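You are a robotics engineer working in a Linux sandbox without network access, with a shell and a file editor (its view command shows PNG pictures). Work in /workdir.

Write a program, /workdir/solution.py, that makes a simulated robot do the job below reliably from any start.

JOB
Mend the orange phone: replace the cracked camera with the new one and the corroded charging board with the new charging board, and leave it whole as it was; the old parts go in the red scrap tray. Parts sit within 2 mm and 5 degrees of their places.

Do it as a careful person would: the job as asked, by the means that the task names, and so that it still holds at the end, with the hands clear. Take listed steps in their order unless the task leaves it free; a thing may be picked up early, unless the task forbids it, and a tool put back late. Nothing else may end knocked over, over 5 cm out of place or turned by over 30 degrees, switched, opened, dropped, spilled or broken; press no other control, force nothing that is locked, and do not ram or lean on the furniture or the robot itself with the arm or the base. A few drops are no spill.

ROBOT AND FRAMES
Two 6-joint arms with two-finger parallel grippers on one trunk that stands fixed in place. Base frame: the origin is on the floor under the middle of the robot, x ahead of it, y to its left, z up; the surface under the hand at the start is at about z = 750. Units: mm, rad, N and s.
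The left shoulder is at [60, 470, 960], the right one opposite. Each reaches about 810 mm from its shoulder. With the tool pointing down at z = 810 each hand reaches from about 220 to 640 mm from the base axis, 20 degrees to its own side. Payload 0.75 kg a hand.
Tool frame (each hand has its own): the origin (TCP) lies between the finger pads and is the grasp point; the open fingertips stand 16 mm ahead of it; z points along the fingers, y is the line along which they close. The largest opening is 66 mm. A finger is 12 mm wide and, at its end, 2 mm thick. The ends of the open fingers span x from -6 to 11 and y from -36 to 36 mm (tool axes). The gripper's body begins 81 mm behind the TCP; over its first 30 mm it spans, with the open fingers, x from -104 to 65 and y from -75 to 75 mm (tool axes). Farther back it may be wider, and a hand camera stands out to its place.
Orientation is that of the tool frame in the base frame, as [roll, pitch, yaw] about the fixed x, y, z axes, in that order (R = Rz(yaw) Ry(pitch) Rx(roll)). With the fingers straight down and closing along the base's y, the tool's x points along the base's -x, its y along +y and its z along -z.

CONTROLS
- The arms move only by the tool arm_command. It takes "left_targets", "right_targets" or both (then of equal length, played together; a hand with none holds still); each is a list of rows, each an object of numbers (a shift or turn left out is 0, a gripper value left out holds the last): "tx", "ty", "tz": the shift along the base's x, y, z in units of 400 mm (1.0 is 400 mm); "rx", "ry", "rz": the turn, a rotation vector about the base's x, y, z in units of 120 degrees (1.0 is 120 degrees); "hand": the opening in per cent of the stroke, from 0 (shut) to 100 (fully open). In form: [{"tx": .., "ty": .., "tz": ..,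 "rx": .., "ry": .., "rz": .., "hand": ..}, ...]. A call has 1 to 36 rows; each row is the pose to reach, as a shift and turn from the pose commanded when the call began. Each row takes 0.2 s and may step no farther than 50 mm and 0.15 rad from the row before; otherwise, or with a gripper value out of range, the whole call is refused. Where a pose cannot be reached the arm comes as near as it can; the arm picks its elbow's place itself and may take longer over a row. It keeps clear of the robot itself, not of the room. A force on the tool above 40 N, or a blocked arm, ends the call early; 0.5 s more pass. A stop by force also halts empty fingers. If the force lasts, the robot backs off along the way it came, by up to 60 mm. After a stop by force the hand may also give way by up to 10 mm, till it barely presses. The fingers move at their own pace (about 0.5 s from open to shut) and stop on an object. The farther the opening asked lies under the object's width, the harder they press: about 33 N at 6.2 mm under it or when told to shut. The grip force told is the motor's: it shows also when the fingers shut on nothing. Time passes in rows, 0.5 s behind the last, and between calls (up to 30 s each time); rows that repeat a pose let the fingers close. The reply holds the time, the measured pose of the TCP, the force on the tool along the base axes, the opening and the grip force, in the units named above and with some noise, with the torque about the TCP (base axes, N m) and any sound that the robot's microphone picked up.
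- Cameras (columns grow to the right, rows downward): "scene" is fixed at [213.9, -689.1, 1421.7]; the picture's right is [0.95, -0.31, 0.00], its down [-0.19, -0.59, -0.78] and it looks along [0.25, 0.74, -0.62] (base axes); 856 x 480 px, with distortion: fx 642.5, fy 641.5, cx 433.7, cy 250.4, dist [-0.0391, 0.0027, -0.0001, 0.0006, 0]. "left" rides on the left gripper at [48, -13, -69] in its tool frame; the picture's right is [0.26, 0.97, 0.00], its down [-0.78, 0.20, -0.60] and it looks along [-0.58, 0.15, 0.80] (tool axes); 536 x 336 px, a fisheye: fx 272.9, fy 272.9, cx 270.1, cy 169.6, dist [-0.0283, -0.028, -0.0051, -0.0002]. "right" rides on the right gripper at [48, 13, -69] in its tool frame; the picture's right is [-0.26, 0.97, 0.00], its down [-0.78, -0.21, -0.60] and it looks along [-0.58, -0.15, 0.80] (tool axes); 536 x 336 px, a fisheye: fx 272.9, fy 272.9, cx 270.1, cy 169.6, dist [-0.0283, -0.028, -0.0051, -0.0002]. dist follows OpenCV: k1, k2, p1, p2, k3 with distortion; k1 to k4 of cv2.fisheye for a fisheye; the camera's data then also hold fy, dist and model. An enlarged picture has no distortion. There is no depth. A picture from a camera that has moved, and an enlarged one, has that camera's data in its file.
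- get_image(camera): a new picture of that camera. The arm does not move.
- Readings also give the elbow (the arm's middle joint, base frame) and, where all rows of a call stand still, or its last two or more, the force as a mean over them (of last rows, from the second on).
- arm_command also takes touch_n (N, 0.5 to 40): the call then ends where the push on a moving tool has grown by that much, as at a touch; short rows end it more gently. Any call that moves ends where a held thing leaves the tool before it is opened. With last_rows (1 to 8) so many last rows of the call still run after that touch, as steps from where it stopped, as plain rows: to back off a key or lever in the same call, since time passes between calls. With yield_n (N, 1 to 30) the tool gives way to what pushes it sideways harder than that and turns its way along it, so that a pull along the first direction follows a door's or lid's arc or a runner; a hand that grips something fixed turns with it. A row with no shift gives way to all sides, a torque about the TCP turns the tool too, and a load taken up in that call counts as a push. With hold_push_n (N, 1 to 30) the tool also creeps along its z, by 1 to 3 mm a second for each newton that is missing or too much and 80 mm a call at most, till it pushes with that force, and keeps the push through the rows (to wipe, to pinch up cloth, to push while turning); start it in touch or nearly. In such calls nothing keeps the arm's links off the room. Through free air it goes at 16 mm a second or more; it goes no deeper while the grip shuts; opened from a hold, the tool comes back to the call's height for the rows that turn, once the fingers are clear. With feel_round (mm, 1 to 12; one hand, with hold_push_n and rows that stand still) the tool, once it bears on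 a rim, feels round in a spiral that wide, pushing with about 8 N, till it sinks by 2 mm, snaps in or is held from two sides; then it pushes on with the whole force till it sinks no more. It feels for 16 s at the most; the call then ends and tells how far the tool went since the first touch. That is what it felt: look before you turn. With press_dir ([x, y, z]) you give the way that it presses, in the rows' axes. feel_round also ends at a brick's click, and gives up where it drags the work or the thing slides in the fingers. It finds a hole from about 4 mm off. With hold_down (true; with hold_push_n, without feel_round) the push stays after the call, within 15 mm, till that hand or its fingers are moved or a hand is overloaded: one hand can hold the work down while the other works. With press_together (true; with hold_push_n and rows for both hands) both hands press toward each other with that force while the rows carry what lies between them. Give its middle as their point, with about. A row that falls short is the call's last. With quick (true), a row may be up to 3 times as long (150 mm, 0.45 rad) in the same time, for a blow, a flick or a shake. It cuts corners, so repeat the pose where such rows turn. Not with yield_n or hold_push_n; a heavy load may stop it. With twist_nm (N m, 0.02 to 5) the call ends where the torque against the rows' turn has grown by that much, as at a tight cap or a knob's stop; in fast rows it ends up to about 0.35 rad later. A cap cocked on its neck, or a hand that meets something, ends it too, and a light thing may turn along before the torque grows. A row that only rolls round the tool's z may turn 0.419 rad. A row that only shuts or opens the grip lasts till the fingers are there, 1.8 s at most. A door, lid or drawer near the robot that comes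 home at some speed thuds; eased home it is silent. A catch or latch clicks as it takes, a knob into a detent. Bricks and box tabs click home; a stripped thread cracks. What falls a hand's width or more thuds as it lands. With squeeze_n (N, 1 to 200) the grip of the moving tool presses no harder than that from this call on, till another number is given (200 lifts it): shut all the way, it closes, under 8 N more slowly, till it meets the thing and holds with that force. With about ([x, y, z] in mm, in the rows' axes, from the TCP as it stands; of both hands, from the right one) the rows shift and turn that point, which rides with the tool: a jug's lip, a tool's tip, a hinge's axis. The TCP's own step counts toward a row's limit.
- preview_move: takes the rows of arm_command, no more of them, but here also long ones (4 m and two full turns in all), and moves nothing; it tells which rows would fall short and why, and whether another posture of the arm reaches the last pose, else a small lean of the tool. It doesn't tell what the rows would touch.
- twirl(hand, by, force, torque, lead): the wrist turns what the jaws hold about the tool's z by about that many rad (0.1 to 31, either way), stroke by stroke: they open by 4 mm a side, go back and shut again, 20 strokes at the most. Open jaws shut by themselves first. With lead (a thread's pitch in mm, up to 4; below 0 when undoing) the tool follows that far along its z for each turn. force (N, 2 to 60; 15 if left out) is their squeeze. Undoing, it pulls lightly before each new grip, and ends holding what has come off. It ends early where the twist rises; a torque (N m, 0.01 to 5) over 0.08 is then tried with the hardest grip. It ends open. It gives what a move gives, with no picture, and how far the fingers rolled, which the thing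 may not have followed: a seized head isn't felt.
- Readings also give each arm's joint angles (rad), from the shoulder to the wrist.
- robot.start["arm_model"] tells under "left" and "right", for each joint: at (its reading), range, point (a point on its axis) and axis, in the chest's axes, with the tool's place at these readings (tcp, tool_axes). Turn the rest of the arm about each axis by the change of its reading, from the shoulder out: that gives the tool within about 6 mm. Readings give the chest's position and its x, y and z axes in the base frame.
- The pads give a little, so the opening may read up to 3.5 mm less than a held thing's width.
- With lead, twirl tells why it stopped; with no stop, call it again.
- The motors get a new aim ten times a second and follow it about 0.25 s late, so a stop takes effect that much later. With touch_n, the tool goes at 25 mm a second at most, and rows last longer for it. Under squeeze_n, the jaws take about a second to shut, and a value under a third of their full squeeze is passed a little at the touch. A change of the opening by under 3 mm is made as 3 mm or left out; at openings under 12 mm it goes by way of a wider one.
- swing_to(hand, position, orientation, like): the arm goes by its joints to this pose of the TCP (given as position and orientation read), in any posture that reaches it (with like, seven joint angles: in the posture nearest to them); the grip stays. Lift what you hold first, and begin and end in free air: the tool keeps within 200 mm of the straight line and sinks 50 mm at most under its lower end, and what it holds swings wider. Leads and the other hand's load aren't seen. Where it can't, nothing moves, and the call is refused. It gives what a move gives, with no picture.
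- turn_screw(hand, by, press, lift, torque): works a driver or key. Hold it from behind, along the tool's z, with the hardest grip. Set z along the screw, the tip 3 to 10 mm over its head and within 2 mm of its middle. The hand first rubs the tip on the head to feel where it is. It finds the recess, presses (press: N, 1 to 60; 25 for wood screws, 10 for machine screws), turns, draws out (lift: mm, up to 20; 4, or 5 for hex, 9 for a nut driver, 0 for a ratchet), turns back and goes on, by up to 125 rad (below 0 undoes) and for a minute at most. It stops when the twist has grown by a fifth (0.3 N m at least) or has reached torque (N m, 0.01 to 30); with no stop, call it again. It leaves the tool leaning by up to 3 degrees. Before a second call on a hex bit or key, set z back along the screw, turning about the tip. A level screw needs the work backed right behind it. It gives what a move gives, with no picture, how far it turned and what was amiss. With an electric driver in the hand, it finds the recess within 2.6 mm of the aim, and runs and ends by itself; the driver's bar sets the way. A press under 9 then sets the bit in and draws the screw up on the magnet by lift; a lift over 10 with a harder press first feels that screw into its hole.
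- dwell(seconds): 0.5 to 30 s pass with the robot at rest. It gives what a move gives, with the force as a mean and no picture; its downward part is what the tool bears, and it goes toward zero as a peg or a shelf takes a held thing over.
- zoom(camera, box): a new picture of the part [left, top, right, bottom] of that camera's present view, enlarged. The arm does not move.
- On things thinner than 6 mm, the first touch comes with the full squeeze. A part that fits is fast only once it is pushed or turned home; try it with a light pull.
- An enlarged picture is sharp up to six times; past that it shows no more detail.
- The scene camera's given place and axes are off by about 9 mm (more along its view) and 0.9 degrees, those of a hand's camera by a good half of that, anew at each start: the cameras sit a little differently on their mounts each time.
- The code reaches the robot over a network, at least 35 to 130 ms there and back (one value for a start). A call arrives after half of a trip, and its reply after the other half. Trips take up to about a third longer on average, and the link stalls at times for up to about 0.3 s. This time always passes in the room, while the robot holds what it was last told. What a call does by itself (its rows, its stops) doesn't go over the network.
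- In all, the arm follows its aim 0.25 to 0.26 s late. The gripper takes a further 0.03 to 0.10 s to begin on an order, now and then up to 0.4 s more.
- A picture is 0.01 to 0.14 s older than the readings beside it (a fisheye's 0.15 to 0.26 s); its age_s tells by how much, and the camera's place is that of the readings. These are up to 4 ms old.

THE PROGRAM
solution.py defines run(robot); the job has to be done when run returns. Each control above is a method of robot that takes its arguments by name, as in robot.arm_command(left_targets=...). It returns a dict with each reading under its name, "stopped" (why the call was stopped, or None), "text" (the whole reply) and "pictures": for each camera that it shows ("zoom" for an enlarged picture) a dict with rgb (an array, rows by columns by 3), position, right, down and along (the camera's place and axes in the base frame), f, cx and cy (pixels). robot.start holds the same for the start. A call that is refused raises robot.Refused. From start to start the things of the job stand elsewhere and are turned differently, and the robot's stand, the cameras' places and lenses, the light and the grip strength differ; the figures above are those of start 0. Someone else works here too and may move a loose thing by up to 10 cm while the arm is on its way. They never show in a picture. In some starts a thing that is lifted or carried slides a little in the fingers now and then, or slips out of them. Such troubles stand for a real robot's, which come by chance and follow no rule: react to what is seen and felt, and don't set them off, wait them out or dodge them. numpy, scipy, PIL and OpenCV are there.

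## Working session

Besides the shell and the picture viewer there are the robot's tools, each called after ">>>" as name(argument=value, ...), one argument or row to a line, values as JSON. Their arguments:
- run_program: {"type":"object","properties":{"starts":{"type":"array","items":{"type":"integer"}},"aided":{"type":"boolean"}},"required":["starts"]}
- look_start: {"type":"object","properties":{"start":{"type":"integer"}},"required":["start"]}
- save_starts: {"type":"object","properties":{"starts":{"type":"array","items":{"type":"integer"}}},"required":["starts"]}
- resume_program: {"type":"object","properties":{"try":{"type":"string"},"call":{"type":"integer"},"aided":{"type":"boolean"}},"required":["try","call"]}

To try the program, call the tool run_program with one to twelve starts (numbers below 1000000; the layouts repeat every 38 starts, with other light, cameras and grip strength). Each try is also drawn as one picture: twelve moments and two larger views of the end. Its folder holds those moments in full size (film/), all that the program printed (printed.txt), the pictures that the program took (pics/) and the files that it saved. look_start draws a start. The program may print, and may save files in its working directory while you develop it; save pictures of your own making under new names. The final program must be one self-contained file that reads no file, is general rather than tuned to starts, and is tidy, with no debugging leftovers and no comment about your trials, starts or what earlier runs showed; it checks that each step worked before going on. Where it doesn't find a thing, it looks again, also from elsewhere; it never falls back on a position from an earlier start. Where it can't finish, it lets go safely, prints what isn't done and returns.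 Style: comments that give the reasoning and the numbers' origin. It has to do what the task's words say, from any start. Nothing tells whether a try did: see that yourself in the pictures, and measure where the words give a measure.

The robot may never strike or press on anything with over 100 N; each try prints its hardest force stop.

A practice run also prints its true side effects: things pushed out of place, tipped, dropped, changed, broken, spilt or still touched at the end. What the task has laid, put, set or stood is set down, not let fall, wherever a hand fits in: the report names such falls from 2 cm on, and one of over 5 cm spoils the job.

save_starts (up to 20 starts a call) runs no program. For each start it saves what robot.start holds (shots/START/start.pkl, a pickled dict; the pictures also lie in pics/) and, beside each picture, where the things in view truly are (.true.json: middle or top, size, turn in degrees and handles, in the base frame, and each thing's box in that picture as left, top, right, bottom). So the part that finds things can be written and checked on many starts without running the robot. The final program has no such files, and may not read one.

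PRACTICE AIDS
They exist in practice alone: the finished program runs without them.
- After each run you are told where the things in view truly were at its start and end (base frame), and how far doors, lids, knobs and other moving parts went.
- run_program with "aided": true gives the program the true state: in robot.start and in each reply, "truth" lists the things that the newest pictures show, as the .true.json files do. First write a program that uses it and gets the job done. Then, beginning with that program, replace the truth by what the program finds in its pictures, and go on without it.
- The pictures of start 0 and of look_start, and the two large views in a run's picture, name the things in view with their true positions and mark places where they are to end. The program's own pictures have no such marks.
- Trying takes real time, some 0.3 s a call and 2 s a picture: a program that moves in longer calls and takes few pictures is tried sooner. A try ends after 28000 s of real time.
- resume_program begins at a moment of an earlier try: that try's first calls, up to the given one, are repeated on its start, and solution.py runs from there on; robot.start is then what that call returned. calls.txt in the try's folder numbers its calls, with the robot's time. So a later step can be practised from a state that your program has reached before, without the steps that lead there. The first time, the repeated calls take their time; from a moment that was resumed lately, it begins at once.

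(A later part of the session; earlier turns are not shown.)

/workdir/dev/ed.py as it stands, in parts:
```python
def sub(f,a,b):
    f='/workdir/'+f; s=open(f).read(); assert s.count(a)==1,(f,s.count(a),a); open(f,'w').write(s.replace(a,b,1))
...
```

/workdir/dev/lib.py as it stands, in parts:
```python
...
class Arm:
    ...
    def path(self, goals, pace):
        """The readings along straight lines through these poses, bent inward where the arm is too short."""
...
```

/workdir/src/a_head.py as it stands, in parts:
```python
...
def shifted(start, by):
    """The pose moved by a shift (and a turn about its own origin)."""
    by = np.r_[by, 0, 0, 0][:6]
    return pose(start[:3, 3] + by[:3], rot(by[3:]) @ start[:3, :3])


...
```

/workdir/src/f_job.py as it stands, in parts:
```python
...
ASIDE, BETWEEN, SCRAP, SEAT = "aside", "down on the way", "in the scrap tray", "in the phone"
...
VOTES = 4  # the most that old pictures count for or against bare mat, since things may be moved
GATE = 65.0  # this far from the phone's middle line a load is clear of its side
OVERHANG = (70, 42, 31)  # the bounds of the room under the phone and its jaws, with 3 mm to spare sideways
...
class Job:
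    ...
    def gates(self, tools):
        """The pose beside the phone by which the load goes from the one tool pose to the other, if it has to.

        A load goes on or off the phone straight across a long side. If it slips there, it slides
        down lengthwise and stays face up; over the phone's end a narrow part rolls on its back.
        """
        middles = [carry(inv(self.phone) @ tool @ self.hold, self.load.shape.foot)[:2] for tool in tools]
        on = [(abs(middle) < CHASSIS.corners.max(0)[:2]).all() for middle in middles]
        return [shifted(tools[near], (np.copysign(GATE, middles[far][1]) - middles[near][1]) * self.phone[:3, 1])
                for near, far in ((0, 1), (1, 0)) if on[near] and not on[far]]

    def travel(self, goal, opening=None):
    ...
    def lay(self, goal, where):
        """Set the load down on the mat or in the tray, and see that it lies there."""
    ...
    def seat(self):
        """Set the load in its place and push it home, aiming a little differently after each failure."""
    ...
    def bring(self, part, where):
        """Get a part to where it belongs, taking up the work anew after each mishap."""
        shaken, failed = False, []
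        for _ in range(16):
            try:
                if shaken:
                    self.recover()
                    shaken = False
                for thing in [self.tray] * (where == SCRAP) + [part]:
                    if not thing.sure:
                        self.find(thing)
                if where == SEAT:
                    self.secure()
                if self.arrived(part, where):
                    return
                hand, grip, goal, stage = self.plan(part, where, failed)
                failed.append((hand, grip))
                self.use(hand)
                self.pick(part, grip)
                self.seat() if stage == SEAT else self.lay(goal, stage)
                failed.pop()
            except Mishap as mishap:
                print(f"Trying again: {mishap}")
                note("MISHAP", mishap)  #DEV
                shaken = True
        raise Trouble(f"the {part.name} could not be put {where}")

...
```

```bash
cd /workdir && cat dev/ed.py && python3 - <<'EOF'
import sys
sys.path.insert(0,'dev')
from ed import sub
f='src/f_job.py'
sub(f,'''                self.seat() if stage == SEAT else self.lay(goal, stage)
                failed.pop()
''','''                self.seat() if stage == SEAT else self.lay(goal, stage)
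                failed.clear()  # what failed where it lay before may work now
''')
sub(f,'''        """The pose beside the phone by which the load goes from the one tool pose to the other, if it has to.
''','''        """The poses beside the phone by which the load has to go from the one tool pose to the other.
''')
sub(f,'''        return [shifted(tools[near], (np.copysign(GATE, middles[far][1]) - middles[near][1]) * self.phone[:3, 1])
                for near, far in ((0, 1), (1, 0)) if on[near] and not on[far]]
''','''        side = np.copysign(GATE, middles[on.index(False)][1]) if any(on) and not all(on) else 0
        return [shifted(tool, (side - y) * self.phone[:3, 1])
                for tool, (_, y) in zip(tools, middles) if abs(y) < abs(side)]
''')
sub(f,'''GATE = 65.0  # this far from the phone's middle line a load is clear of its side''','''GATE = 71.0  # this far from the phone's middle line the widest load (64 mm) is clear of the holder's jaws (39 mm)''')
EOF
grep -n "GATE" src/*.py; cat dev/drops2.py; cat dev/build.py; sed -n 1,123p src/a_head.py
```

```text
def sub(f,a,b):
    f='/workdir/'+f; s=open(f).read(); assert s.count(a)==1,(f,s.count(a),a); open(f,'w').write(s.replace(a,b,1))
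def between(f,a,b,new):
    f='/workdir/'+f; s=open(f).read(); assert s.count(a)==1,(f,s.count(a),a); i=s.index(a); j=s.index(b,i) if b else len(s); open(f,'w').write(s[:i]+new+s[j:])
src/f_job.py:69:GATE = 71.0  # this far from the phone's middle line the widest load (64 mm) is clear of the holder's jaws (39 mm)
src/f_job.py:327:        cost = norm(feet - part.middle, axis=1) / 100 + 2 * ~roomy + np.maximum(GATE + 15 - abreast, 0) / 30
src/f_job.py:384:        side = np.copysign(GATE, middles[on.index(False)][1]) if any(on) and not all(on) else 0


# ---- experiment: let go of loads beside the phone, to practise the recovery
_rng = np.random.default_rng()
_follow = Arm.follow; _travel = Job.travel; ARMED = [False]; DROPS = [0]; LIMIT[0] = 1200
CHANCE = {BOARD: 0.75, BACK: 0.0, CAMERA: 0.0, BATTERY: 0.15, SPEAKER: 0.35, COVER: 0.3}
def _jtravel(s, goal, opening=None):
    ARMED[0] = s.load is not None and DROPS[0] < 7 and _rng.random() < CHANCE[s.load.shape]
    try: _travel(s, goal, opening)
    finally: ARMED[0] = False
def _afollow(s, path, opening=None, free=True, least=IDLE):
    if ARMED[0] and len(path) > 3:
        ARMED[0] = False; job = JOB[0]; part = job.load; opts = []
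        for k in range(2, len(path)):
            for u in (0.25, 0.5, 0.75, 1):
                q = path[k - 1] + u * (path[k] - path[k - 1]); place = inv(job.phone) @ s.truly(q)[0] @ job.hold
                mid = carry(place, part.shape.foot)
                w = norm(s.truly(path[k])[0][:2, 3] - s.truly(path[k - 1])[0][:2, 3]) * (28 < abs(mid[1]) < 64 and abs(mid[0]) < 90)
                opts.append((w, k, q))
        w = np.array([o[0] for o in opts])
        if w.sum() > 0:
            _, k, q = opts[_rng.choice(len(w), p=w / w.sum())]; DROPS[0] += 1
            _follow(s, path[:k] + [q], opening, free, least)
            job.scene(); say('DROP', job.load.name, job.load.middle - job.phone[:3, 3], 'yaw %.0f' % (yaw_of(job.load.place) / DEG))
            s.fingers(min(STROKE, s.opening + 6)); s.fingers(0)
            raise Mishap('dropped on purpose')
    _follow(s, path, opening, free, least)
Job.travel = _jtravel; Arm.follow = _afollow
"""build.py final | build.py dev [checkpoint.pkl] | build.py EXPERIMENT.py [checkpoint.pkl]"""
import sys,glob,re,base64,zlib
src=''.join(open(f).read() for f in sorted(glob.glob('/workdir/src/*.py')))
if sys.argv[1]=='final':
    out='\n'.join(l for l in src.split('\n') if not l.endswith('#DEV')); out=re.sub(r'\n{4,}','\n\n\n',out)
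else:
    out=src.replace('def run(robot):','def main(robot):')+open('/workdir/dev/harness.py').read()+(open(sys.argv[1]).read() if sys.argv[1]!='dev' else '')
    if len(sys.argv)>2:
        out+='\nSTATE=%r\nCALLS[0]=%s\n'%(base64.b64encode(zlib.compress(open(sys.argv[2],'rb').read())),re.search(r'ck_(\d+)',sys.argv[2]).group(1))
open('/workdir/solution.py','w').write(out); open('/workdir/dev/lib.py','w').write(src)
compile(out,'solution.py','exec')
"""Mend the orange phone: change its camera and its charging board, and close it again.

A part must be set to within about a millimetre and a degree, but the arms' readings are several
times as far off, and their joints stick. So the program goes by what the hand cameras see:

- All poses are in the station's frame, which is that of the grid printed on the mat. At each look
  the grid and the phone's holder are fitted to the picture, which gives the hand's true pose.
- Each thing has a model of a few coloured blocks. It is found by its patches of colour and then
  measured by its edges, where it lies and again in the fingers.
- Moves are made in the joints' angles, each aim leading its joint by that joint's friction.
- The job is a list of "bring this part there". Each step is checked by the width in the fingers,
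  by pictures and by the sound of the clips. If a part slips or has been moved, it is sought and
  the step is taken up anew from where it lies.

Units are mm, rad and N, and poses are 4 x 4 matrices.
"""
import copy
import time

import cv2
import numpy as np
from scipy.optimize import least_squares
from scipy.spatial import ConvexHull
from scipy.spatial.transform import Rotation


class Mishap(Exception):
    """Something went wrong that a new attempt may put right."""


class Trouble(Exception):
    """A step did not work and could not be put right."""


# ---------------------------------------------------------------- poses

inv = np.linalg.inv
norm = np.linalg.norm
DEG = np.pi / 180
DOWN = np.diag([-1.0, 1.0, -1.0])  # tool axes with the fingers straight down


def rot(vector):
    """The matrix for a rotation vector."""
    return cv2.Rodrigues(np.array(vector, float))[0]


def rotvec(matrix):
    return Rotation.from_matrix(matrix[:3, :3]).as_rotvec()


def pose(place=(0, 0, 0), axes=np.eye(3)):
    matrix = np.eye(4)
    matrix[:3, :3], matrix[:3, 3] = axes, place
    return matrix


def flat(x, y, z, yaw=0.0):
    """A level pose."""
    return pose((x, y, z), rot((0, 0, yaw)))


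def small(change):
    """The pose for six numbers: a shift and a rotation vector."""
    return pose(change[:3], rot(change[3:]))


def six(matrix):
    """A pose as a shift and a rotation vector."""
    return np.r_[matrix[:3, 3], rotvec(matrix)]


def gap(goal, now):
    """Shift and turn from one pose to another, in the axes that both are given in."""
    return np.r_[goal[:3, 3] - now[:3, 3], rotvec(goal[:3, :3] @ now[:3, :3].T)]


def shifted(start, by):
    """The pose moved by a shift (and a turn about its own origin)."""
    by = np.r_[by, 0, 0, 0][:6]
    return pose(start[:3, 3] + by[:3], rot(by[3:]) @ start[:3, :3])


def carry(matrix, points):
    """Points given in a pose's own frame, in the frame that the pose is given in."""
    return np.asarray(points, float) @ matrix[:3, :3].T + matrix[:3, 3]


def carry_all(matrices, points):
    """The same for many poses at once."""
    return np.einsum("kij,nj->kni", matrices[:, :3, :3], points) + matrices[:, None, :3, 3]


def yaw_of(matrix):
    return np.arctan2(matrix[1, 0], matrix[0, 0])


def heading_of(tools):
    """The way a hand's camera faces, which is the tool's -x."""
    return np.arctan2(-tools[..., 1, 0], -tools[..., 0, 0])


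def tilt_of(matrix):
    return np.arccos(np.clip(matrix[2, 2], -1, 1))


def unit(vectors):
    return vectors / np.maximum(norm(vectors, axis=-1, keepdims=True), 1e-9)


def lattice(middle, half, step):
    """Level points in rows and columns round a middle."""
    steps = step * np.arange(-(half // step), half // step + 1)
    return np.stack(np.meshgrid(steps, steps, [0]), -1).reshape(-1, 3) + middle


def spread(mm, degrees):
    """Standard deviations of a pose: one or three values each for shift and turn."""
    return np.r_[np.broadcast_to(mm, 3), np.broadcast_to(degrees, 3) * DEG].astype(float)


def note(*what):  #DEV
    pass  #DEV
```

```bash
cd /workdir && cat src/c_wshapes.py
```

```text
# ---------------------------------------------------------------- solid models

def ring(x0, x1, y0, y1, z, radius=0.0):
    """The corners of a level rectangle, rounded by the radius."""
    if not radius:
        return np.array([(x1, y1, z), (x0, y1, z), (x0, y0, z), (x1, y0, z)], float)
    centres = ring(x0 + radius, x1 - radius, y0 + radius, y1 - radius, z)
    angles = (np.arange(4)[:, None] + np.linspace(0, 1, 5)) * np.pi / 2
    corners = (centres[:, None] + radius * np.stack([np.cos(angles), np.sin(angles), 0 * angles], -1)).reshape(-1, 3)
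    return corners[norm(corners - np.roll(corners, 1, 0), axis=1) > 1e-6]


def block(x, y, z, colour, radius=0.0):
    """An upright block between these bounds."""
    return ring(*x, *y, z[0], radius), ring(*x, *y, z[1], radius), colour


def disc(x, y, radius, z, colour):
    return block((x - radius, x + radius), (y - radius, y + radius), z, colour, radius)


class Shape:
    """A rigid thing made of convex blocks, each a lower ring, an upper ring and a colour.

    A block without a colour only hides what lies behind it. The first blocks, as many as are
    called blunt, have no edges sharp enough to measure by.
    """

    def __init__(self, name, *blocks, blunt=0, pitch=1.0):
        self.name = name
        planes, colours, edges = [], [], []
        for low, high, colour in blocks:
            planes.append(np.unique(ConvexHull(np.vstack([low, high])).equations.round(6), axis=0))
            colours += [colour or (np.nan,) * 3] * len(planes[-1])
            if colour is None or len(planes) <= blunt:
                continue
            lines = [line for rim in (low, high) for line in zip(rim, np.roll(rim, 1, 0))]
            if len(low) == 4:
                lines += zip(low, high)
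            edges += [Edges.line(a, b, (0, 0, 0), pitch) for a, b in lines if norm(a - b) > 0.5]
        self.ends = np.cumsum([len(p) for p in planes])
        self.planes, self.colours, self.edges = np.vstack(planes), np.array(colours, float), Edges.join(edges)
        self.blocks = [np.vstack(b[:2]) for b in blocks]
        self.corners = np.vstack(self.blocks)
        low, high = self.corners.min(0), self.corners.max(0)
        self.foot = np.r_[(low + high)[:2] / 2, low[2]]  # the middle of its underside
        self.top, self.radius = high[2], norm((high - low)[:2]) / 2
        lowest = [low for low, _, _ in blocks if low[0, 2] < self.foot[2] + 0.5]
        self.sole = Edges.join(Edges.line(a, b, (0, 0, 0), 4.0, 0)  # points round its underside
                               for low in lowest for a, b in zip(low, np.roll(low, 1, 0))).points
        self.rims = [high for _, high, colour in blocks if colour]

    def cast(self, origin, rays):
        """How far along each ray this thing is met, and on which of its planes."""
        toward = rays @ self.planes[:, :3].T
        toward[toward == 0] = 1e-12
        meets = -(self.planes[:, :3] @ origin + self.planes[:, 3]) / toward
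        entries, exits = np.where(toward < 0, meets, -np.inf), np.where(toward > 0, meets, np.inf)
        depth, plane = np.full(len(rays), np.inf), np.zeros(len(rays), int)
        for first, end in zip([0, *self.ends], self.ends):
            entry = entries[:, first:end].max(1)
            nearer = (entry > 0) & (entry < exits[:, first:end].min(1)) & (entry < depth)
            depth[nearer], plane[nearer] = entry[nearer], first + entries[nearer, first:end].argmax(1)
        return depth, plane


def cast(view, scene, pixels):
    """What the models (shape, pose) put at these pixels: depth, colour and the face's normal."""
    rays = view.rays(pixels) @ view.pose[:3, :3].T
    depth = view.pose[2, 3] / np.maximum(-rays[:, 2], 1e-3)
    colour, normal = np.tile(MAT, (len(rays), 1)).astype(float), np.tile([0.0, 0, 1], (len(rays), 1))
    for shape, place in scene:
        corners = carry(inv(view.pose) @ place, shape.corners)
        outline = view.pixels(corners)
        behind = corners[:, 2].min() < 1  # then the outline is no bound
        near = np.flatnonzero(((pixels > outline.min(0)) & (pixels < outline.max(0))).all(1) | behind)
        meets, plane = shape.cast(carry(inv(place), view.pose[:3, 3]), rays[near] @ place[:3, :3])
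        nearer = meets < depth[near]
        near, plane = near[nearer], plane[nearer]
        depth[near], colour[near] = meets[nearer], shape.colours[plane]
        normal[near] = shape.planes[plane, :3] @ place[:3, :3].T
    return depth, colour, normal


def seen_edges(view, scene, edges):
    """Of these edges (station's frame), those that show in the view, with their steps in tone."""
    points = carry(inv(view.pose), edges.points)
    pixels = view.pixels(points)
    chosen = view.inside(pixels, 5) & (points[:, 2] > 20)
    edges, points, pixels = edges.only(chosen), points[chosen], pixels[chosen]
    along = unit(view.pixels(points + 0.01 * edges.along @ view.pose[:3, :3]) - pixels)
    across = np.c_[-along[:, 1], along[:, 0]]
    depth, colour, normal = (a.reshape(3, len(edges), *a.shape[1:]) for a in
                             cast(view, scene, np.vstack([pixels - 1.5 * across, pixels, pixels + 1.5 * across])))
    chosen = (depth[1] > points[:, 2] - 0.15) & np.isfinite(colour).all((0, 2))
    thin = np.isnan(edges.step[:, 0])
    # Side faces get about half the light of top faces, but that varies, most of all on metal;
    # so a step between faces of steel, or from a light thing to the ground, may have either sign.
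    shaded = tone(colour * (0.55 + 0.45 * np.clip(normal[..., 2:], 0, 1)))
    step = shaded[2] - shaded[0]
    sides = colour[[0, 2]]
    creased = ((normal[0] * normal[2]).sum(1) < 0.8) & (sides == STEEL).all((0, 2))
    contrast = norm(tone(colour[2]) - tone(colour[0]), axis=1)
    chosen &= np.where(thin, (colour == MAT).all((0, 2)), creased | (contrast > 0.15))
    step[creased | (sides == MAT).all(2).any(0) & ~(sides == DARK).all(2).any(0)] = 0
    step[thin] = np.nan
    if len(edges):  # a grid line needs mat round it, and no edge shows where glare has made both sides white
        beside = view.sample(np.stack([pixels - 3 * across, pixels + 3 * across]))
        chosen &= np.where(thin, is_mat(beside).all(0), beside.min((0, 2)) < 215)
    return Edges(edges.points, edges.along, step).only(chosen)


class Relief:
    """How high the modelled things stand over each square millimetre round a place."""

    def __init__(self, scene, middle, margin=0):
        self.corner = np.round(middle[:2]) - 400
        heights = np.zeros((800, 800), np.float32)
        blocks = [carry(place, corners) for shape, place in scene for corners in shape.blocks]
        for corners in sorted(blocks, key=lambda corners: corners[:, 2].max()):
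            outline = cv2.convexHull(np.rint(corners[:, :2] - self.corner).astype(np.int32))
            cv2.fillConvexPoly(heights, outline, corners[:, 2].max())
        self.heights = cv2.dilate(heights, cv2.getStructuringElement(cv2.MORPH_ELLIPSE, (2 * margin + 1,) * 2))

    def __call__(self, points):
        cells = np.clip(points[..., :2] - self.corner + 0.5, 0, 799).astype(int)
        return self.heights[cells[..., 1], cells[..., 0]]

    def gap(self, points):
        """By how much the points could sink before one of them touches."""
        return (points[..., 2] - self(points)).min(-1)


# ---------------------------------------------------------------- finding a thing anywhere

def probes(shape, reach):
    """Pairs of points just inside and outside each patch of colour on the thing's top."""
    inner, outer = [], []
    for rim in shape.rims:
        around = Edges.join(Edges.line(a, b, (0, 0, 0), 0.25, 0) for a, b in zip(rim, np.roll(rim, -1, 0)))
        around = around.only(np.linspace(0, len(around), 8 + int(len(around) / 16 / reach), endpoint=False).astype(int))
        inward = np.cross((0, 0, 1), around.along)
        inner.append(around.points + inward * min(reach, np.ptp(rim, axis=0)[:2].min() / 2.5))
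        outer.append(around.points - inward * reach)
    pairs = np.stack([np.vstack(inner), np.vstack(outer)])
    above = shape.foot + (0, 0, 1e5)
    depth, plane = shape.cast(above, pairs.reshape(-1, 3) - above)
    inside, outside = np.where(np.isfinite(depth)[:, None], shape.colours[plane], -1).reshape(pairs.shape)
    chosen = np.isfinite(inside + outside).all(1) & (inside != outside).any(1)
    return pairs[:, chosen] - shape.foot, inside[chosen]


def resting(shape, yaw, spots, relief, fallen):
    """How the thing could lie with its middle over each of these spots, as (axes, middles).

    It lies level, or, if it may have fallen, leans so that its middle is as low as can be.
    """
    sole = (shape.sole - shape.foot)[::1 + len(shape.sole) // 16] * 0.9
    sole = np.vstack([sole, sole[::2] / 2])
    level = rot((0, 0, yaw))
    under = relief(spots[:, None] + sole @ level.T)
    yield level, spots + under.max(1)[:, None] * (0, 0, 1)
    spots = spots[np.ptp(under, axis=1) > 2]
    if fallen and len(spots):
        turns = [level @ rot(tilt * rot((0, 0, k * np.pi / 4))[0]) for tilt in (0.22, 0.45, 0.7) for k in range(8)]
        heights = np.array([-relief.gap(spots[:, None] + sole @ axes.T) for axes in turns])
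        for axes, height in zip(turns, heights):
            yield axes, (spots + height[:, None] * (0, 0, 1))[height < heights.min(0) + 2]


def likely_places(view, shape, middle, radius, relief, raised, fallen):
    """Where within the radius the thing might lie, the likeliest first, as (score, pose).

    Every place and turn is tried on a lattice, resting on the relief. A pair of probes scores
    if the inner one is nearer to the patch's colour than the outer one: that holds in any light.
    """
    reach = np.clip(shape.radius / 13, 1.3, 5)
    pairs, colours = probes(shape, reach)
    palette, kinds = np.unique(colours, axis=0, return_inverse=True)
    unlike = tone(view.without([view.fingers])) - tone(palette)[:, None, None]
    unlike = norm(unlike - 0.6 * unlike.mean(3, keepdims=True), axis=3)  # brightness counts less than hue
    to_camera = inv(view.pose)

    def scores(turned, feet):
        turned, feet = turned @ to_camera[:3, :3].T, carry(to_camera, feet)
        points = turned.astype(np.float32) + feet.astype(np.float32)[:, None, None]
        found = unlike[(kinds.ravel(), *view.cells(points))]
        return np.nan_to_num(np.clip((found[:, 1] - found[:, 0]) / 0.2, -1, 1), nan=0.2).mean(1)

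    spots = lattice(middle * (1, 1, 0), radius + reach, 1.4 * reach)
    spots = spots[norm((spots - middle)[:, :2], axis=1) < radius + reach]
    spots = spots[view.inside(view.pixels(carry(to_camera, spots)), -60)]
    tries = []
    for yaw in np.linspace(0, 2 * np.pi, int(4.5 * shape.radius / reach), endpoint=False):
        for axes, feet in resting(shape, yaw, spots, relief, fallen):
            feet[:, 2] = np.maximum(feet[:, 2], raised)
            score = scores(pairs @ axes.T, feet)
            tries += [(score[k], feet[k], axes) for k in np.argsort(-score)[:4]]
    chance, places = np.random.default_rng(0), []
    tries.sort(key=lambda t: -t[0])
    for _ in range(12):
        if not tries:
            break
        score, foot, axes = tries[0]
        tries = [t for t in tries if norm(t[1] - foot) > 4 * reach or shape.radius > 15 and norm(t[2] - axes) > 0.5]
        for size in (1, 1, 0.6, 0.6, 0.3):  # the middle of the best among nearby poses
            swing = reach / shape.radius
            nudges = size * chance.normal(size=(200, 6)) * ((reach,) * 2 + (1,) + (2 * swing * fallen,) * 2 + (swing,))
            turns = Rotation.from_rotvec(nudges[:, 3:]).as_matrix() @ axes
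            near = scores(np.einsum("kij,abj->kabi", turns, pairs), foot + nudges[:, :3])
            best = np.argsort(-near)[:10]
            score, foot, axes = near[best].mean(), foot + nudges[best, :3].mean(0), rot(nudges[best, 3:].mean(0)) @ axes
        places.append((score, pose(foot, axes) @ pose(-shape.foot)))
    return sorted(places, key=lambda p: -p[0])


def measure(views, scene, shape, place, sigma, about=None):
    """Fit a thing, expected within sigma (its own axes) of a place: its pose and share of edges."""
    about = pose(shape.foot) if about is None else about
    for search in (True, False):
        frame, edges = place @ about, shape.edges.moved(place)
        shown = [seen_edges(view, scene + [view.fingers, (shape, place)], edges) for view in views]
        sightings = [(view, inv(view.pose) @ frame, seen.moved(inv(frame))) for view, seen in zip(views, shown)]
        found, share = fit_edges(sightings, sigma, search)
        place = frame @ found @ inv(about)
    return place, share * min(1, sum(map(len, shown)) / 30)  # a few points fit anywhere
```

```bash
cd /workdir && sed -i 's/(28 < abs(mid\[1\]) < 64 and abs(mid\[0\]) < 90)/(28 < abs(mid[1]) < 76 and abs(mid[0]) < 105)/; s/CHANCE = .*/CHANCE = {BOARD: 0.5, BACK: 0.1, CAMERA: 0.0, BATTERY: 0.3, SPEAKER: 0.7, COVER: 0.3}/' dev/drops2.py && python3 dev/build.py dev/drops2.py && grep -n "CHANCE =" solution.py
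```

```text
1915:CHANCE = {BOARD: 0.5, BACK: 0.1, CAMERA: 0.0, BATTERY: 0.3, SPEAKER: 0.7, COVER: 0.3}
```

>>> run_program(
  starts=[94,197,204,205,228,229,230,231,232,233],
  aided=true,
)

```text
start 94: the program ran to its end; ended at 1387 s after 707 calls; force stops 0; side effects: none; picture: runs/041_start94/film.png
truly, at the start (base frame, mm): phone chassis middle [450.0, -94.0, 782.0], turned -90.0 degrees; new camera middle [401.0, 51.0, 764.0], turned -90.0 degrees; new charging board middle [339.0, 51.0, 763.0], turned -90.0 degrees; phone back middle [450.0, -94.0, 786.0], turned -90.0 degrees; red scrap tray top [501.0, 53.0, 754.0], turned -66.0 degrees; scrap tray middle [501.0, 53.0, 760.0], turned -66.0 degrees; cleaning caddy middle [450.0, 247.0, 761.0], turned -90.0 degrees; battery cell middle [325.0, -355.0, 763.0], turned -90.0 degrees; battery cell middle [325.0, -389.0, 763.0], turned -90.0 degrees; contact plate middle [440.0, -400.0, 762.0], turned -90.0 degrees; battery cell middle [325.0, -423.0, 763.0], turned -90.0 degrees; battery cell middle [325.0, -457.0, 763.0], turned -90.0 degrees; cell spacer middle [545.0, -400.0, 760.0], turned -90.0 degrees; battery cell middle [325.0, -491.0, 763.0], turned -90.0 degrees; battery cell middle [325.0, -525.0, 763.0], turned -90.0 degrees; power bank foot middle [465.0, -565.0, 762.0], turned -90.0 degrees
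truly, at the end (base frame, mm): phone chassis middle [450.0, -94.0, 782.0], turned -90.0 degrees; new camera middle [501.0, -77.0, 786.0], turned -90.0 degrees; new charging board middle [428.0, -94.0, 785.0], turned -90.0 degrees; mainboard cover middle [472.0, -158.0, 758.0], turned -90.0 degrees; speaker housing middle [285.0, -168.0, 753.0], turned -90.0 degrees; slim battery middle [331.0, -229.0, 752.0], turned -60.0 degrees; phone back middle [453.0, -256.0, 753.0], turned -87.0 degrees; cracked camera middle [476.0, 19.0, 757.0], turned -60.0 degrees; corroded charging board middle [511.0, 52.0, 756.0], turned -105.0 degrees; red scrap tray top [501.0, 53.0, 754.0], turned -66.0 degrees; battery cell middle [325.0, -355.0, 763.0], turned -90.0 degrees; battery cell middle [325.0, -389.0, 763.0], turned -90.0 degrees; battery cell middle [325.0, -423.0, 763.0], turned -90.0 degrees; battery cell middle [325.0, -457.0, 763.0], turned -90.0 degrees; contact plate middle [440.0, -400.0, 762.0], turned -90.0 degrees; cleaning caddy middle [450.0, 247.0, 761.0], turned -90.0 degrees
Trying again: dropped on purpose
Trying again: dropped on purpose
Trying again: stopped in row 11 (right hand): the held thing left the tool; the commanded pose is now the measured one
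Trying again: stopped in row 25 (right hand): the held thing left the tool; the commanded pose is now the measured one
Trying again: dropped on purpose
Trying again: dropped on purpose
Trying again: dropped on purpose
Trying again: dropped on purpose
Stopped: the mainboard cover is nowhere to be seen. Not done: mainboard cover in the phone; speaker housing in the phone; battery in the phone; phone back in the phone.

start 197: the program ran to its end; ended at 1211 s after 710 calls; force stops 0; side effects: none; picture: runs/041_start197/film.png
truly, at the start (base frame, mm): phone chassis middle [450.0, -94.0, 782.0], turned -90.0 degrees; new camera middle [401.0, 51.0, 764.0], turned -90.0 degrees; new charging board middle [339.0, 51.0, 763.0], turned -90.0 degrees; phone back middle [450.0, -94.0, 786.0], turned -90.0 degrees; red scrap tray top [490.0, 45.0, 754.0], turned 161.0 degrees; scrap tray middle [490.0, 45.0, 760.0], turned 161.0 degrees; battery cell middle [325.0, -355.0, 763.0], turned -90.0 degrees; cleaning caddy middle [450.0, 247.0, 761.0], turned -90.0 degrees; contact plate middle [440.0, -400.0, 762.0], turned -90.0 degrees; battery cell middle [325.0, -389.0, 763.0], turned -90.0 degrees; battery cell middle [325.0, -423.0, 763.0], turned -90.0 degrees; cell spacer middle [545.0, -400.0, 760.0], turned -90.0 degrees; battery cell middle [325.0, -457.0, 763.0], turned -90.0 degrees; battery cell middle [325.0, -491.0, 763.0], turned -90.0 degrees; battery cell middle [325.0, -525.0, 763.0], turned -90.0 degrees; power bank foot middle [465.0, -565.0, 762.0], turned -90.0 degrees
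truly, at the end (base frame, mm): phone chassis middle [450.0, -94.0, 782.0], turned -90.0 degrees; new camera middle [501.0, -77.0, 786.0], turned -90.0 degrees; new charging board middle [428.0, -94.0, 785.0], turned -91.0 degrees; phone back middle [450.0, -94.0, 786.0], turned -90.0 degrees; cracked camera middle [458.0, 10.0, 757.0], turned -30.0 degrees; corroded charging board middle [499.0, 47.0, 756.0], turned -45.0 degrees; red scrap tray top [490.0, 45.0, 754.0], turned 161.0 degrees; battery cell middle [325.0, -355.0, 763.0], turned -90.0 degrees; battery cell middle [325.0, -389.0, 763.0], turned -90.0 degrees; battery cell middle [325.0, -423.0, 763.0], turned -90.0 degrees; battery cell middle [325.0, -457.0, 763.0], turned -90.0 degrees; contact plate middle [440.0, -400.0, 762.0], turned -90.0 degrees; cleaning caddy middle [450.0, 247.0, 761.0], turned -90.0 degrees; battery cell middle [325.0, -491.0, 763.0], turned -90.0 degrees; battery cell middle [325.0, -525.0, 763.0], turned -90.0 degrees; cell spacer middle [545.0, -400.0, 760.0], turned -90.0 degrees
Trying again: stopped in row 8 (right hand): the held thing left the tool; the commanded pose is now the measured one
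Trying again: dropped on purpose
Trying again: dropped on purpose
Trying again: dropped on purpose
Trying again: the fingers have missed the new charging board
Trying again: dropped on purpose
Trying again: the phone back is not where it was
The phone is mended.

start 204: the program ran to its end; ended at 1369 s after 808 calls; force stops 0; side effects: none; picture: runs/041_start204/film.png
truly, at the start (base frame, mm): phone chassis middle [450.0, -94.0, 782.0], turned -90.0 degrees; new camera middle [401.0, 51.0, 764.0], turned -90.0 degrees; new charging board middle [339.0, 51.0, 763.0], turned -90.0 degrees; phone back middle [450.0, -94.0, 786.0], turned -90.0 degrees; red scrap tray top [520.0, 51.0, 754.0], turned -90.0 degrees; battery cell middle [325.0, -355.0, 763.0], turned -90.0 degrees; battery cell middle [325.0, -389.0, 763.0], turned -90.0 degrees; cleaning caddy middle [450.0, 247.0, 761.0], turned -90.0 degrees; scrap tray middle [520.0, 51.0, 760.0], turned -90.0 degrees; contact plate middle [440.0, -400.0, 762.0], turned -90.0 degrees; battery cell middle [325.0, -423.0, 763.0], turned -90.0 degrees; battery cell middle [325.0, -457.0, 763.0], turned -90.0 degrees; cell spacer middle [545.0, -400.0, 760.0], turned -90.0 degrees; battery cell middle [325.0, -491.0, 763.0], turned -90.0 degrees; battery cell middle [325.0, -525.0, 763.0], turned -90.0 degrees; leaflet middle [713.0, -88.0, 883.0], turned -90.0 degrees
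truly, at the end (base frame, mm): phone chassis middle [450.0, -94.0, 782.0], turned -90.0 degrees; new camera middle [501.0, -77.0, 786.0], turned -88.0 degrees; new charging board middle [428.0, -94.0, 785.0], turned -90.0 degrees; phone back middle [450.0, -94.0, 786.0], turned -90.0 degrees; cracked camera middle [492.0, 32.0, 757.0], turned -45.0 degrees; corroded charging board middle [530.0, 47.0, 756.0], turned -135.0 degrees; red scrap tray top [520.0, 51.0, 754.0], turned -90.0 degrees; battery cell middle [325.0, -355.0, 763.0], turned -90.0 degrees; battery cell middle [325.0, -389.0, 763.0], turned -90.0 degrees; battery cell middle [325.0, -423.0, 763.0], turned -90.0 degrees; battery cell middle [325.0, -457.0, 763.0], turned -90.0 degrees; contact plate middle [440.0, -400.0, 762.0], turned -90.0 degrees; cleaning caddy middle [450.0, 247.0, 761.0], turned -90.0 degrees; battery cell middle [325.0, -491.0, 763.0], turned -90.0 degrees; battery cell middle [325.0, -525.0, 763.0], turned -90.0 degrees; polishing cloth middle [437.0, 539.0, 769.0], its own corners [[397.0, 539.0, 751.0], [456.0, 463.0, 751.0], [380.0, 564.0, 776.0], [454.0, 659.0, 751.0]], 23% lying open
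Trying again: dropped on purpose
Trying again: dropped on purpose
Trying again: dropped on purpose
Trying again: dropped on purpose
Trying again: dropped on purpose
Trying again: dropped on purpose
Trying again: dropped on purpose
The phone is mended.

start 205: the program ran to its end; ended at 2560 s after 1201 calls; force stops 0; side effects: none; picture: runs/041_start205/film.png
truly, at the start (base frame, mm): phone chassis middle [450.0, -94.0, 782.0], turned -90.0 degrees; new camera middle [401.0, 51.0, 764.0], turned -90.0 degrees; new charging board middle [339.0, 51.0, 763.0], turned -90.0 degrees; phone back middle [450.0, -94.0, 786.0], turned -90.0 degrees; red scrap tray top [520.0, 51.0, 754.0], turned -90.0 degrees; scrap tray middle [520.0, 51.0, 760.0], turned -90.0 degrees; cleaning caddy middle [450.0, 247.0, 761.0], turned -90.0 degrees; battery cell middle [325.0, -355.0, 763.0], turned -90.0 degrees; battery cell middle [325.0, -389.0, 763.0], turned -90.0 degrees; battery cell middle [325.0, -423.0, 763.0], turned -90.0 degrees; contact plate middle [440.0, -400.0, 762.0], turned -90.0 degrees; battery cell middle [325.0, -457.0, 763.0], turned -90.0 degrees; battery cell middle [325.0, -491.0, 763.0], turned -90.0 degrees; cell spacer middle [545.0, -400.0, 760.0], turned -90.0 degrees; battery cell middle [325.0, -525.0, 763.0], turned -90.0 degrees
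truly, at the end (base frame, mm): phone chassis middle [450.0, -94.0, 782.0], turned -90.0 degrees; new camera middle [501.0, -77.0, 786.0], turned -88.0 degrees; new charging board middle [428.0, -94.0, 785.0], turned -90.0 degrees; mainboard cover middle [496.0, -94.0, 786.0], turned -90.0 degrees; speaker housing middle [397.0, -159.0, 760.0], turned 87.0 degrees; slim battery middle [330.0, -215.0, 752.0], turned 30.0 degrees; phone back middle [451.0, -207.0, 753.0], turned -90.0 degrees; cracked camera middle [491.0, 31.0, 757.0], turned -45.0 degrees; corroded charging board middle [531.0, 46.0, 756.0], turned -135.0 degrees; red scrap tray top [520.0, 51.0, 754.0], turned -90.0 degrees; battery cell middle [325.0, -355.0, 763.0], turned -90.0 degrees; battery cell middle [325.0, -389.0, 763.0], turned -90.0 degrees; battery cell middle [325.0, -423.0, 763.0], turned -90.0 degrees; contact plate middle [440.0, -400.0, 762.0], turned -90.0 degrees; cell spacer middle [545.0, -400.0, 760.0], turned -90.0 degrees; cleaning caddy middle [450.0, 247.0, 761.0], turned -90.0 degrees
Trying again: dropped on purpose
Trying again: stopped in row 8 (right hand): the held thing left the tool; the commanded pose is now the measured one
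Trying again: the fingers do not get round the phone back
Trying again: dropped on purpose
Trying again: dropped on purpose
Trying again: dropped on purpose
Trying again: dropped on purpose
Trying again: dropped on purpose
Trying again: dropped on purpose
Trying again: the fingers have missed the speaker housing
Trying again: the fingers have missed the speaker housing
Trying again: the speaker housing is not where it was
Trying again: the fingers have missed the speaker housing
EXC KeyError('limit')

start 228: the program ran to its end; ended at 1190 s after 720 calls; force stops 0; side effects: none; picture: runs/041_start228/film.png
truly, at the start (base frame, mm): phone chassis middle [450.0, -94.0, 782.0], turned -90.0 degrees; new camera middle [401.0, 51.0, 764.0], turned -90.0 degrees; new charging board middle [339.0, 51.0, 763.0], turned -90.0 degrees; phone back middle [450.0, -94.0, 786.0], turned -90.0 degrees; red scrap tray top [520.0, 51.0, 754.0], turned -90.0 degrees; scrap tray middle [520.0, 51.0, 760.0], turned -90.0 degrees; battery cell middle [325.0, -355.0, 763.0], turned -90.0 degrees; cleaning caddy middle [450.0, 247.0, 761.0], turned -90.0 degrees; battery cell middle [325.0, -389.0, 763.0], turned -90.0 degrees; contact plate middle [440.0, -400.0, 762.0], turned -90.0 degrees; battery cell middle [325.0, -423.0, 763.0], turned -90.0 degrees; battery cell middle [325.0, -457.0, 763.0], turned -90.0 degrees; cell spacer middle [545.0, -400.0, 760.0], turned -90.0 degrees; leaflet middle [707.0, -111.0, 883.0], turned -86.0 degrees; battery cell middle [325.0, -491.0, 763.0], turned -90.0 degrees; battery cell middle [325.0, -525.0, 763.0], turned -90.0 degrees
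truly, at the end (base frame, mm): phone chassis middle [450.0, -94.0, 782.0], turned -90.0 degrees; new camera middle [501.0, -77.0, 786.0], turned -90.0 degrees; new charging board middle [428.0, -94.0, 785.0], turned -90.0 degrees; phone back middle [450.0, -94.0, 786.0], turned -90.0 degrees; cracked camera middle [491.0, 32.0, 757.0], turned -45.0 degrees; corroded charging board middle [530.0, 45.0, 756.0], turned -135.0 degrees; red scrap tray top [520.0, 51.0, 754.0], turned -90.0 degrees; battery cell middle [325.0, -355.0, 763.0], turned -90.0 degrees; battery cell middle [325.0, -389.0, 763.0], turned -90.0 degrees; battery cell middle [325.0, -423.0, 763.0], turned -90.0 degrees; battery cell middle [325.0, -457.0, 763.0], turned -90.0 degrees; contact plate middle [440.0, -400.0, 762.0], turned -90.0 degrees; cleaning caddy middle [450.0, 247.0, 761.0], turned -90.0 degrees; battery cell middle [325.0, -491.0, 763.0], turned -90.0 degrees; battery cell middle [325.0, -525.0, 763.0], turned -90.0 degrees; cell spacer middle [545.0, -400.0, 760.0], turned -90.0 degrees
Trying again: dropped on purpose
Trying again: dropped on purpose
Trying again: dropped on purpose
Trying again: dropped on purpose
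Trying again: dropped on purpose
Trying again: dropped on purpose
Trying again: dropped on purpose
The phone is mended.

start 229: the program ran to its end; ended at 886 s after 526 calls; force stops 0; side effects: none; picture: runs/041_start229/film.png
truly, at the start (base frame, mm): phone chassis middle [500.0, -144.0, 782.0], turned -90.0 degrees; new camera middle [451.0, 1.0, 764.0], turned -90.0 degrees; new charging board middle [389.0, 1.0, 763.0], turned -90.0 degrees; phone back middle [500.0, -144.0, 786.0], turned -90.0 degrees; red scrap tray top [565.0, -16.0, 754.0], turned 78.0 degrees; battery cell middle [375.0, -405.0, 763.0], turned -90.0 degrees; battery cell middle [375.0, -439.0, 763.0], turned -90.0 degrees; battery cell middle [375.0, -473.0, 763.0], turned -90.0 degrees; contact plate middle [490.0, -450.0, 762.0], turned -90.0 degrees; battery cell middle [375.0, -507.0, 763.0], turned -90.0 degrees; cleaning caddy middle [500.0, 197.0, 761.0], turned -90.0 degrees; scrap tray middle [565.0, -16.0, 760.0], turned 78.0 degrees; battery cell middle [375.0, -541.0, 763.0], turned -90.0 degrees; battery cell middle [375.0, -575.0, 763.0], turned -90.0 degrees; cell spacer middle [595.0, -450.0, 760.0], turned -90.0 degrees; power bank foot middle [515.0, -615.0, 762.0], turned -90.0 degrees
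truly, at the end (base frame, mm): phone chassis middle [500.0, -144.0, 782.0], turned -90.0 degrees; new camera middle [551.0, -127.0, 786.0], turned -90.0 degrees; new charging board middle [478.0, -144.0, 785.0], turned -90.0 degrees; phone back middle [500.0, -144.0, 786.0], turned -90.0 degrees; cracked camera middle [531.0, -24.0, 757.0], turned -45.0 degrees; corroded charging board middle [580.0, -9.0, 756.0], turned -60.0 degrees; red scrap tray top [565.0, -16.0, 754.0], turned 78.0 degrees; battery cell middle [375.0, -405.0, 763.0], turned -90.0 degrees; battery cell middle [375.0, -439.0, 763.0], turned -90.0 degrees; battery cell middle [375.0, -473.0, 763.0], turned -90.0 degrees; battery cell middle [375.0, -507.0, 763.0], turned -90.0 degrees; contact plate middle [490.0, -450.0, 762.0], turned -90.0 degrees; cleaning caddy middle [500.0, 197.0, 761.0], turned -90.0 degrees; battery cell middle [375.0, -541.0, 763.0], turned -90.0 degrees; polishing cloth middle [487.0, 489.0, 769.0], its own corners [[448.0, 489.0, 751.0], [506.0, 413.0, 751.0], [430.0, 514.0, 776.0], [505.0, 609.0, 751.0]], 23% lying open; battery cell middle [375.0, -575.0, 763.0], turned -90.0 degrees
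Trying again: dropped on purpose
The phone is mended.

start 230: the program ran to its end; ended at 1812 s after 687 calls; force stops 0; side effects: none; picture: runs/041_start230/film.png
truly, at the start (base frame, mm): phone chassis middle [450.0, -94.0, 782.0], turned -90.0 degrees; new camera middle [401.0, 51.0, 764.0], turned -90.0 degrees; new charging board middle [339.0, 51.0, 763.0], turned -90.0 degrees; phone back middle [450.0, -94.0, 786.0], turned -90.0 degrees; red scrap tray top [520.0, 51.0, 754.0], turned -90.0 degrees; battery cell middle [325.0, -355.0, 763.0], turned -90.0 degrees; battery cell middle [325.0, -389.0, 763.0], turned -90.0 degrees; contact plate middle [440.0, -400.0, 762.0], turned -90.0 degrees; battery cell middle [325.0, -423.0, 763.0], turned -90.0 degrees; battery cell middle [325.0, -457.0, 763.0], turned -90.0 degrees; cell spacer middle [545.0, -400.0, 760.0], turned -90.0 degrees; scrap tray middle [520.0, 51.0, 760.0], turned -90.0 degrees; battery cell middle [325.0, -491.0, 763.0], turned -90.0 degrees; cleaning caddy middle [450.0, 247.0, 761.0], turned -90.0 degrees; battery cell middle [325.0, -525.0, 763.0], turned -90.0 degrees; leaflet middle [750.0, -24.0, 883.0], turned -88.0 degrees
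truly, at the end (base frame, mm): phone chassis middle [450.0, -94.0, 782.0], turned -90.0 degrees; new camera middle [401.0, 51.0, 764.0], turned -90.0 degrees; new charging board middle [339.0, 51.0, 763.0], turned -90.0 degrees; mainboard cover middle [496.0, -94.0, 786.0], turned -90.0 degrees; speaker housing middle [349.0, -154.0, 755.0], turned -90.0 degrees; slim battery middle [313.0, -185.0, 752.0], turned -60.0 degrees; phone back middle [450.0, -202.0, 753.0], turned -88.0 degrees; corroded charging board middle [428.0, -94.0, 785.0], turned -90.0 degrees; red scrap tray top [520.0, 51.0, 754.0], turned -90.0 degrees; battery cell middle [325.0, -355.0, 763.0], turned -90.0 degrees; battery cell middle [325.0, -389.0, 763.0], turned -90.0 degrees; battery cell middle [325.0, -423.0, 763.0], turned -90.0 degrees; battery cell middle [325.0, -457.0, 763.0], turned -90.0 degrees; contact plate middle [440.0, -400.0, 762.0], turned -90.0 degrees; cleaning caddy middle [450.0, 247.0, 761.0], turned -90.0 degrees; battery cell middle [325.0, -491.0, 763.0], turned -90.0 degrees
Trying again: dropped on purpose
Trying again: dropped on purpose
Trying again: dropped on purpose
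Trying again: a row fell short
Trying again: the speaker housing is not where it was
Trying again: the speaker housing is not where it was
Stopped: the speaker housing is nowhere to be seen. Not done: speaker housing aside; mainboard cover aside; cracked camera in the scrap tray; new camera in the phone; corroded charging board in the scrap tray; new charging board in the phone; mainboard cover in the phone; speaker housing in the phone; battery in the phone; phone back in the phone.

start 231: the program ran to its end; ended at 1237 s after 780 calls; force stops 0; side effects: none; picture: runs/041_start231/film.png
truly, at the start (base frame, mm): phone chassis middle [500.0, -94.0, 782.0], turned -90.0 degrees; new camera middle [451.0, 51.0, 764.0], turned -90.0 degrees; new charging board middle [389.0, 51.0, 763.0], turned -90.0 degrees; phone back middle [500.0, -94.0, 786.0], turned -90.0 degrees; red scrap tray top [590.0, 43.0, 754.0], turned -172.0 degrees; battery cell middle [375.0, -355.0, 763.0], turned -90.0 degrees; battery cell middle [375.0, -389.0, 763.0], turned -90.0 degrees; battery cell middle [375.0, -423.0, 763.0], turned -90.0 degrees; contact plate middle [490.0, -400.0, 762.0], turned -90.0 degrees; battery cell middle [375.0, -457.0, 763.0], turned -90.0 degrees; cleaning caddy middle [500.0, 247.0, 761.0], turned -90.0 degrees; battery cell middle [375.0, -491.0, 763.0], turned -90.0 degrees; cell spacer middle [595.0, -400.0, 760.0], turned -90.0 degrees; scrap tray middle [590.0, 43.0, 760.0], turned -172.0 degrees; battery cell middle [375.0, -525.0, 763.0], turned -90.0 degrees
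truly, at the end (base frame, mm): phone chassis middle [500.0, -94.0, 782.0], turned -90.0 degrees; new charging board middle [478.0, -94.0, 785.0], turned -90.0 degrees; phone back middle [500.0, -94.0, 786.0], turned -90.0 degrees; cracked camera middle [565.0, 67.0, 757.0], turned -30.0 degrees; corroded charging board middle [603.0, 26.0, 756.0], turned -135.0 degrees; red scrap tray top [590.0, 43.0, 754.0], turned -172.0 degrees; battery cell middle [375.0, -355.0, 763.0], turned -90.0 degrees; battery cell middle [375.0, -389.0, 763.0], turned -90.0 degrees; battery cell middle [375.0, -423.0, 763.0], turned -90.0 degrees; battery cell middle [375.0, -457.0, 763.0], turned -90.0 degrees; battery cell middle [375.0, -491.0, 763.0], turned -90.0 degrees; contact plate middle [490.0, -400.0, 762.0], turned -90.0 degrees; cleaning caddy middle [500.0, 247.0, 761.0], turned -90.0 degrees; battery cell middle [375.0, -525.0, 763.0], turned -90.0 degrees; polishing cloth middle [487.0, 539.0, 769.0], its own corners [[448.0, 539.0, 751.0], [506.0, 463.0, 751.0], [430.0, 564.0, 776.0], [505.0, 659.0, 751.0]], 23% lying open; cell spacer middle [595.0, -400.0, 760.0], turned -90.0 degrees
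Trying again: stopped in row 20 (right hand): the held thing left the tool; the commanded pose is now the measured one
Trying again: dropped on purpose
Trying again: dropped on purpose
Trying again: dropped on purpose
Trying again: dropped on purpose
The phone is mended.

start 232: the program ran to its end; ended at 760 s after 291 calls; force stops 0; side effects: none; picture: runs/041_start232/film.png
truly, at the start (base frame, mm): phone chassis middle [450.0, -194.0, 782.0], turned -90.0 degrees; new camera middle [401.0, -49.0, 764.0], turned -90.0 degrees; new charging board middle [339.0, -49.0, 763.0], turned -90.0 degrees; phone back middle [450.0, -194.0, 786.0], turned -90.0 degrees; red scrap tray top [520.0, -49.0, 754.0], turned -90.0 degrees; battery cell middle [325.0, -455.0, 763.0], turned -90.0 degrees; battery cell middle [325.0, -489.0, 763.0], turned -90.0 degrees; cleaning caddy middle [450.0, 147.0, 761.0], turned -90.0 degrees; contact plate middle [440.0, -500.0, 762.0], turned -90.0 degrees; battery cell middle [325.0, -523.0, 763.0], turned -90.0 degrees; scrap tray middle [520.0, -49.0, 760.0], turned -90.0 degrees; battery cell middle [325.0, -557.0, 763.0], turned -90.0 degrees; cell spacer middle [545.0, -500.0, 760.0], turned -90.0 degrees; battery cell middle [325.0, -591.0, 763.0], turned -90.0 degrees; battery cell middle [325.0, -625.0, 763.0], turned -90.0 degrees; leaflet middle [712.0, -216.0, 883.0], turned -88.0 degrees
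truly, at the end (base frame, mm): phone chassis middle [450.0, -194.0, 782.0], turned -90.0 degrees; new camera middle [401.0, -49.0, 764.0], turned -90.0 degrees; new charging board middle [339.0, -49.0, 763.0], turned -90.0 degrees; mainboard cover middle [496.0, -194.0, 786.0], turned -90.0 degrees; speaker housing middle [399.0, -194.0, 786.0], turned -90.0 degrees; slim battery middle [431.0, -261.0, 758.0], turned -85.0 degrees; phone back middle [451.0, -320.0, 753.0], turned -86.0 degrees; corroded charging board middle [428.0, -194.0, 785.0], turned -90.0 degrees; red scrap tray top [520.0, -49.0, 754.0], turned -90.0 degrees; battery cell middle [325.0, -455.0, 763.0], turned -90.0 degrees; polishing cloth middle [437.0, 439.0, 769.0], its own corners [[398.0, 439.0, 751.0], [456.0, 363.0, 751.0], [380.0, 464.0, 776.0], [455.0, 559.0, 751.0]], 23% lying open; battery cell middle [325.0, -489.0, 763.0], turned -90.0 degrees; battery cell middle [325.0, -523.0, 763.0], turned -90.0 degrees; cleaning caddy middle [450.0, 147.0, 761.0], turned -90.0 degrees; contact plate middle [440.0, -500.0, 762.0], turned -90.0 degrees; battery cell middle [325.0, -557.0, 763.0], turned -90.0 degrees
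Trying again: stopped in row 8 (right hand): the held thing left the tool; the commanded pose is now the measured one
Trying again: dropped on purpose
Stopped: the battery is nowhere to be seen. Not done: battery aside; speaker housing aside; mainboard cover aside; cracked camera in the scrap tray; new camera in the phone; corroded charging board in the scrap tray; new charging board in the phone; mainboard cover in the phone; speaker housing in the phone; battery in the phone; phone back in the phone.

start 233: the program ran to its end; ended at 1342 s after 730 calls; force stops 0; side effects: none; picture: runs/041_start233/film.png
truly, at the start (base frame, mm): phone chassis middle [450.0, -194.0, 782.0], turned -90.0 degrees; new camera middle [401.0, -49.0, 764.0], turned -90.0 degrees; new charging board middle [339.0, -47.0, 763.0], turned -88.0 degrees; phone back middle [450.0, -194.0, 786.0], turned -90.0 degrees; red scrap tray top [549.0, -87.0, 754.0], turned -125.0 degrees; cleaning caddy middle [450.0, 147.0, 761.0], turned -90.0 degrees; scrap tray middle [549.0, -87.0, 760.0], turned -125.0 degrees; battery cell middle [325.0, -455.0, 763.0], turned -90.0 degrees; battery cell middle [325.0, -489.0, 763.0], turned -90.0 degrees; battery cell middle [325.0, -523.0, 763.0], turned -90.0 degrees; contact plate middle [440.0, -500.0, 762.0], turned -90.0 degrees; battery cell middle [325.0, -557.0, 763.0], turned -90.0 degrees; battery cell middle [325.0, -591.0, 763.0], turned -90.0 degrees; cell spacer middle [545.0, -500.0, 760.0], turned -90.0 degrees; battery cell middle [325.0, -625.0, 763.0], turned -90.0 degrees
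truly, at the end (base frame, mm): phone chassis middle [450.0, -194.0, 782.0], turned -90.0 degrees; new camera middle [501.0, -177.0, 786.0], turned -90.0 degrees; new charging board middle [431.0, -130.0, 752.0], turned -85.0 degrees; mainboard cover middle [329.0, -149.0, 753.0], turned -90.0 degrees; speaker housing middle [375.0, -360.0, 753.0], turned -32.0 degrees; slim battery middle [315.0, -284.0, 752.0], turned -60.0 degrees; phone back middle [451.0, -299.0, 753.0], turned -90.0 degrees; cracked camera middle [526.0, -101.0, 757.0], turned -60.0 degrees; corroded charging board middle [571.0, -102.0, 756.0], turned -30.0 degrees; red scrap tray top [549.0, -87.0, 754.0], turned -125.0 degrees; battery cell middle [325.0, -455.0, 763.0], turned -90.0 degrees; polishing cloth middle [437.0, 439.0, 769.0], its own corners [[398.0, 439.0, 751.0], [456.0, 363.0, 751.0], [380.0, 464.0, 776.0], [455.0, 559.0, 751.0]], 23% lying open; battery cell middle [325.0, -489.0, 763.0], turned -90.0 degrees; battery cell middle [325.0, -523.0, 763.0], turned -90.0 degrees; cleaning caddy middle [450.0, 147.0, 761.0], turned -90.0 degrees; contact plate middle [440.0, -500.0, 762.0], turned -90.0 degrees
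Trying again: dropped on purpose
Trying again: dropped on purpose
Trying again: dropped on purpose
Trying again: stopped in row 3 (right hand): the held thing left the tool; the commanded pose is now the measured one
Trying again: dropped on purpose
Trying again: the fingers have missed the new charging board
Trying again: stopped in row 6 (right hand): the held thing left the tool; the commanded pose is now the measured one
Trying again: stopped in row 8 (right hand): the held thing left the tool; the commanded pose is now the measured one
Trying again: stopped in row 7 (right hand): the held thing left the tool; the commanded pose is now the measured one
Trying again: the fingers have missed the new charging board
Trying again: stopped in row 12 (right hand): the held thing left the tool; the commanded pose is now the measured one
Trying again: stopped in row 9 (right hand): the held thing left the tool; the commanded pose is now the measured one
Trying again: stopped in row 6 (right hand): the held thing left the tool; the commanded pose is now the measured one
Trying again: the fingers have missed the new charging board
Trying again: stopped in row 7 (right hand): the held thing left the tool; the commanded pose is now the measured one
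Trying again: the fingers have missed the new charging board
Trying again: stopped in row 9 (right hand): the held thing left the tool; the commanded pose is now the measured one
Trying again: stopped in row 6 (right hand): the held thing left the tool; the commanded pose is now the measured one
Stopped: the new charging board could not be put in the phone. Not done: new charging board in the phone; mainboard cover in the phone; speaker housing in the phone; battery in the phone; phone back in the phone.
```

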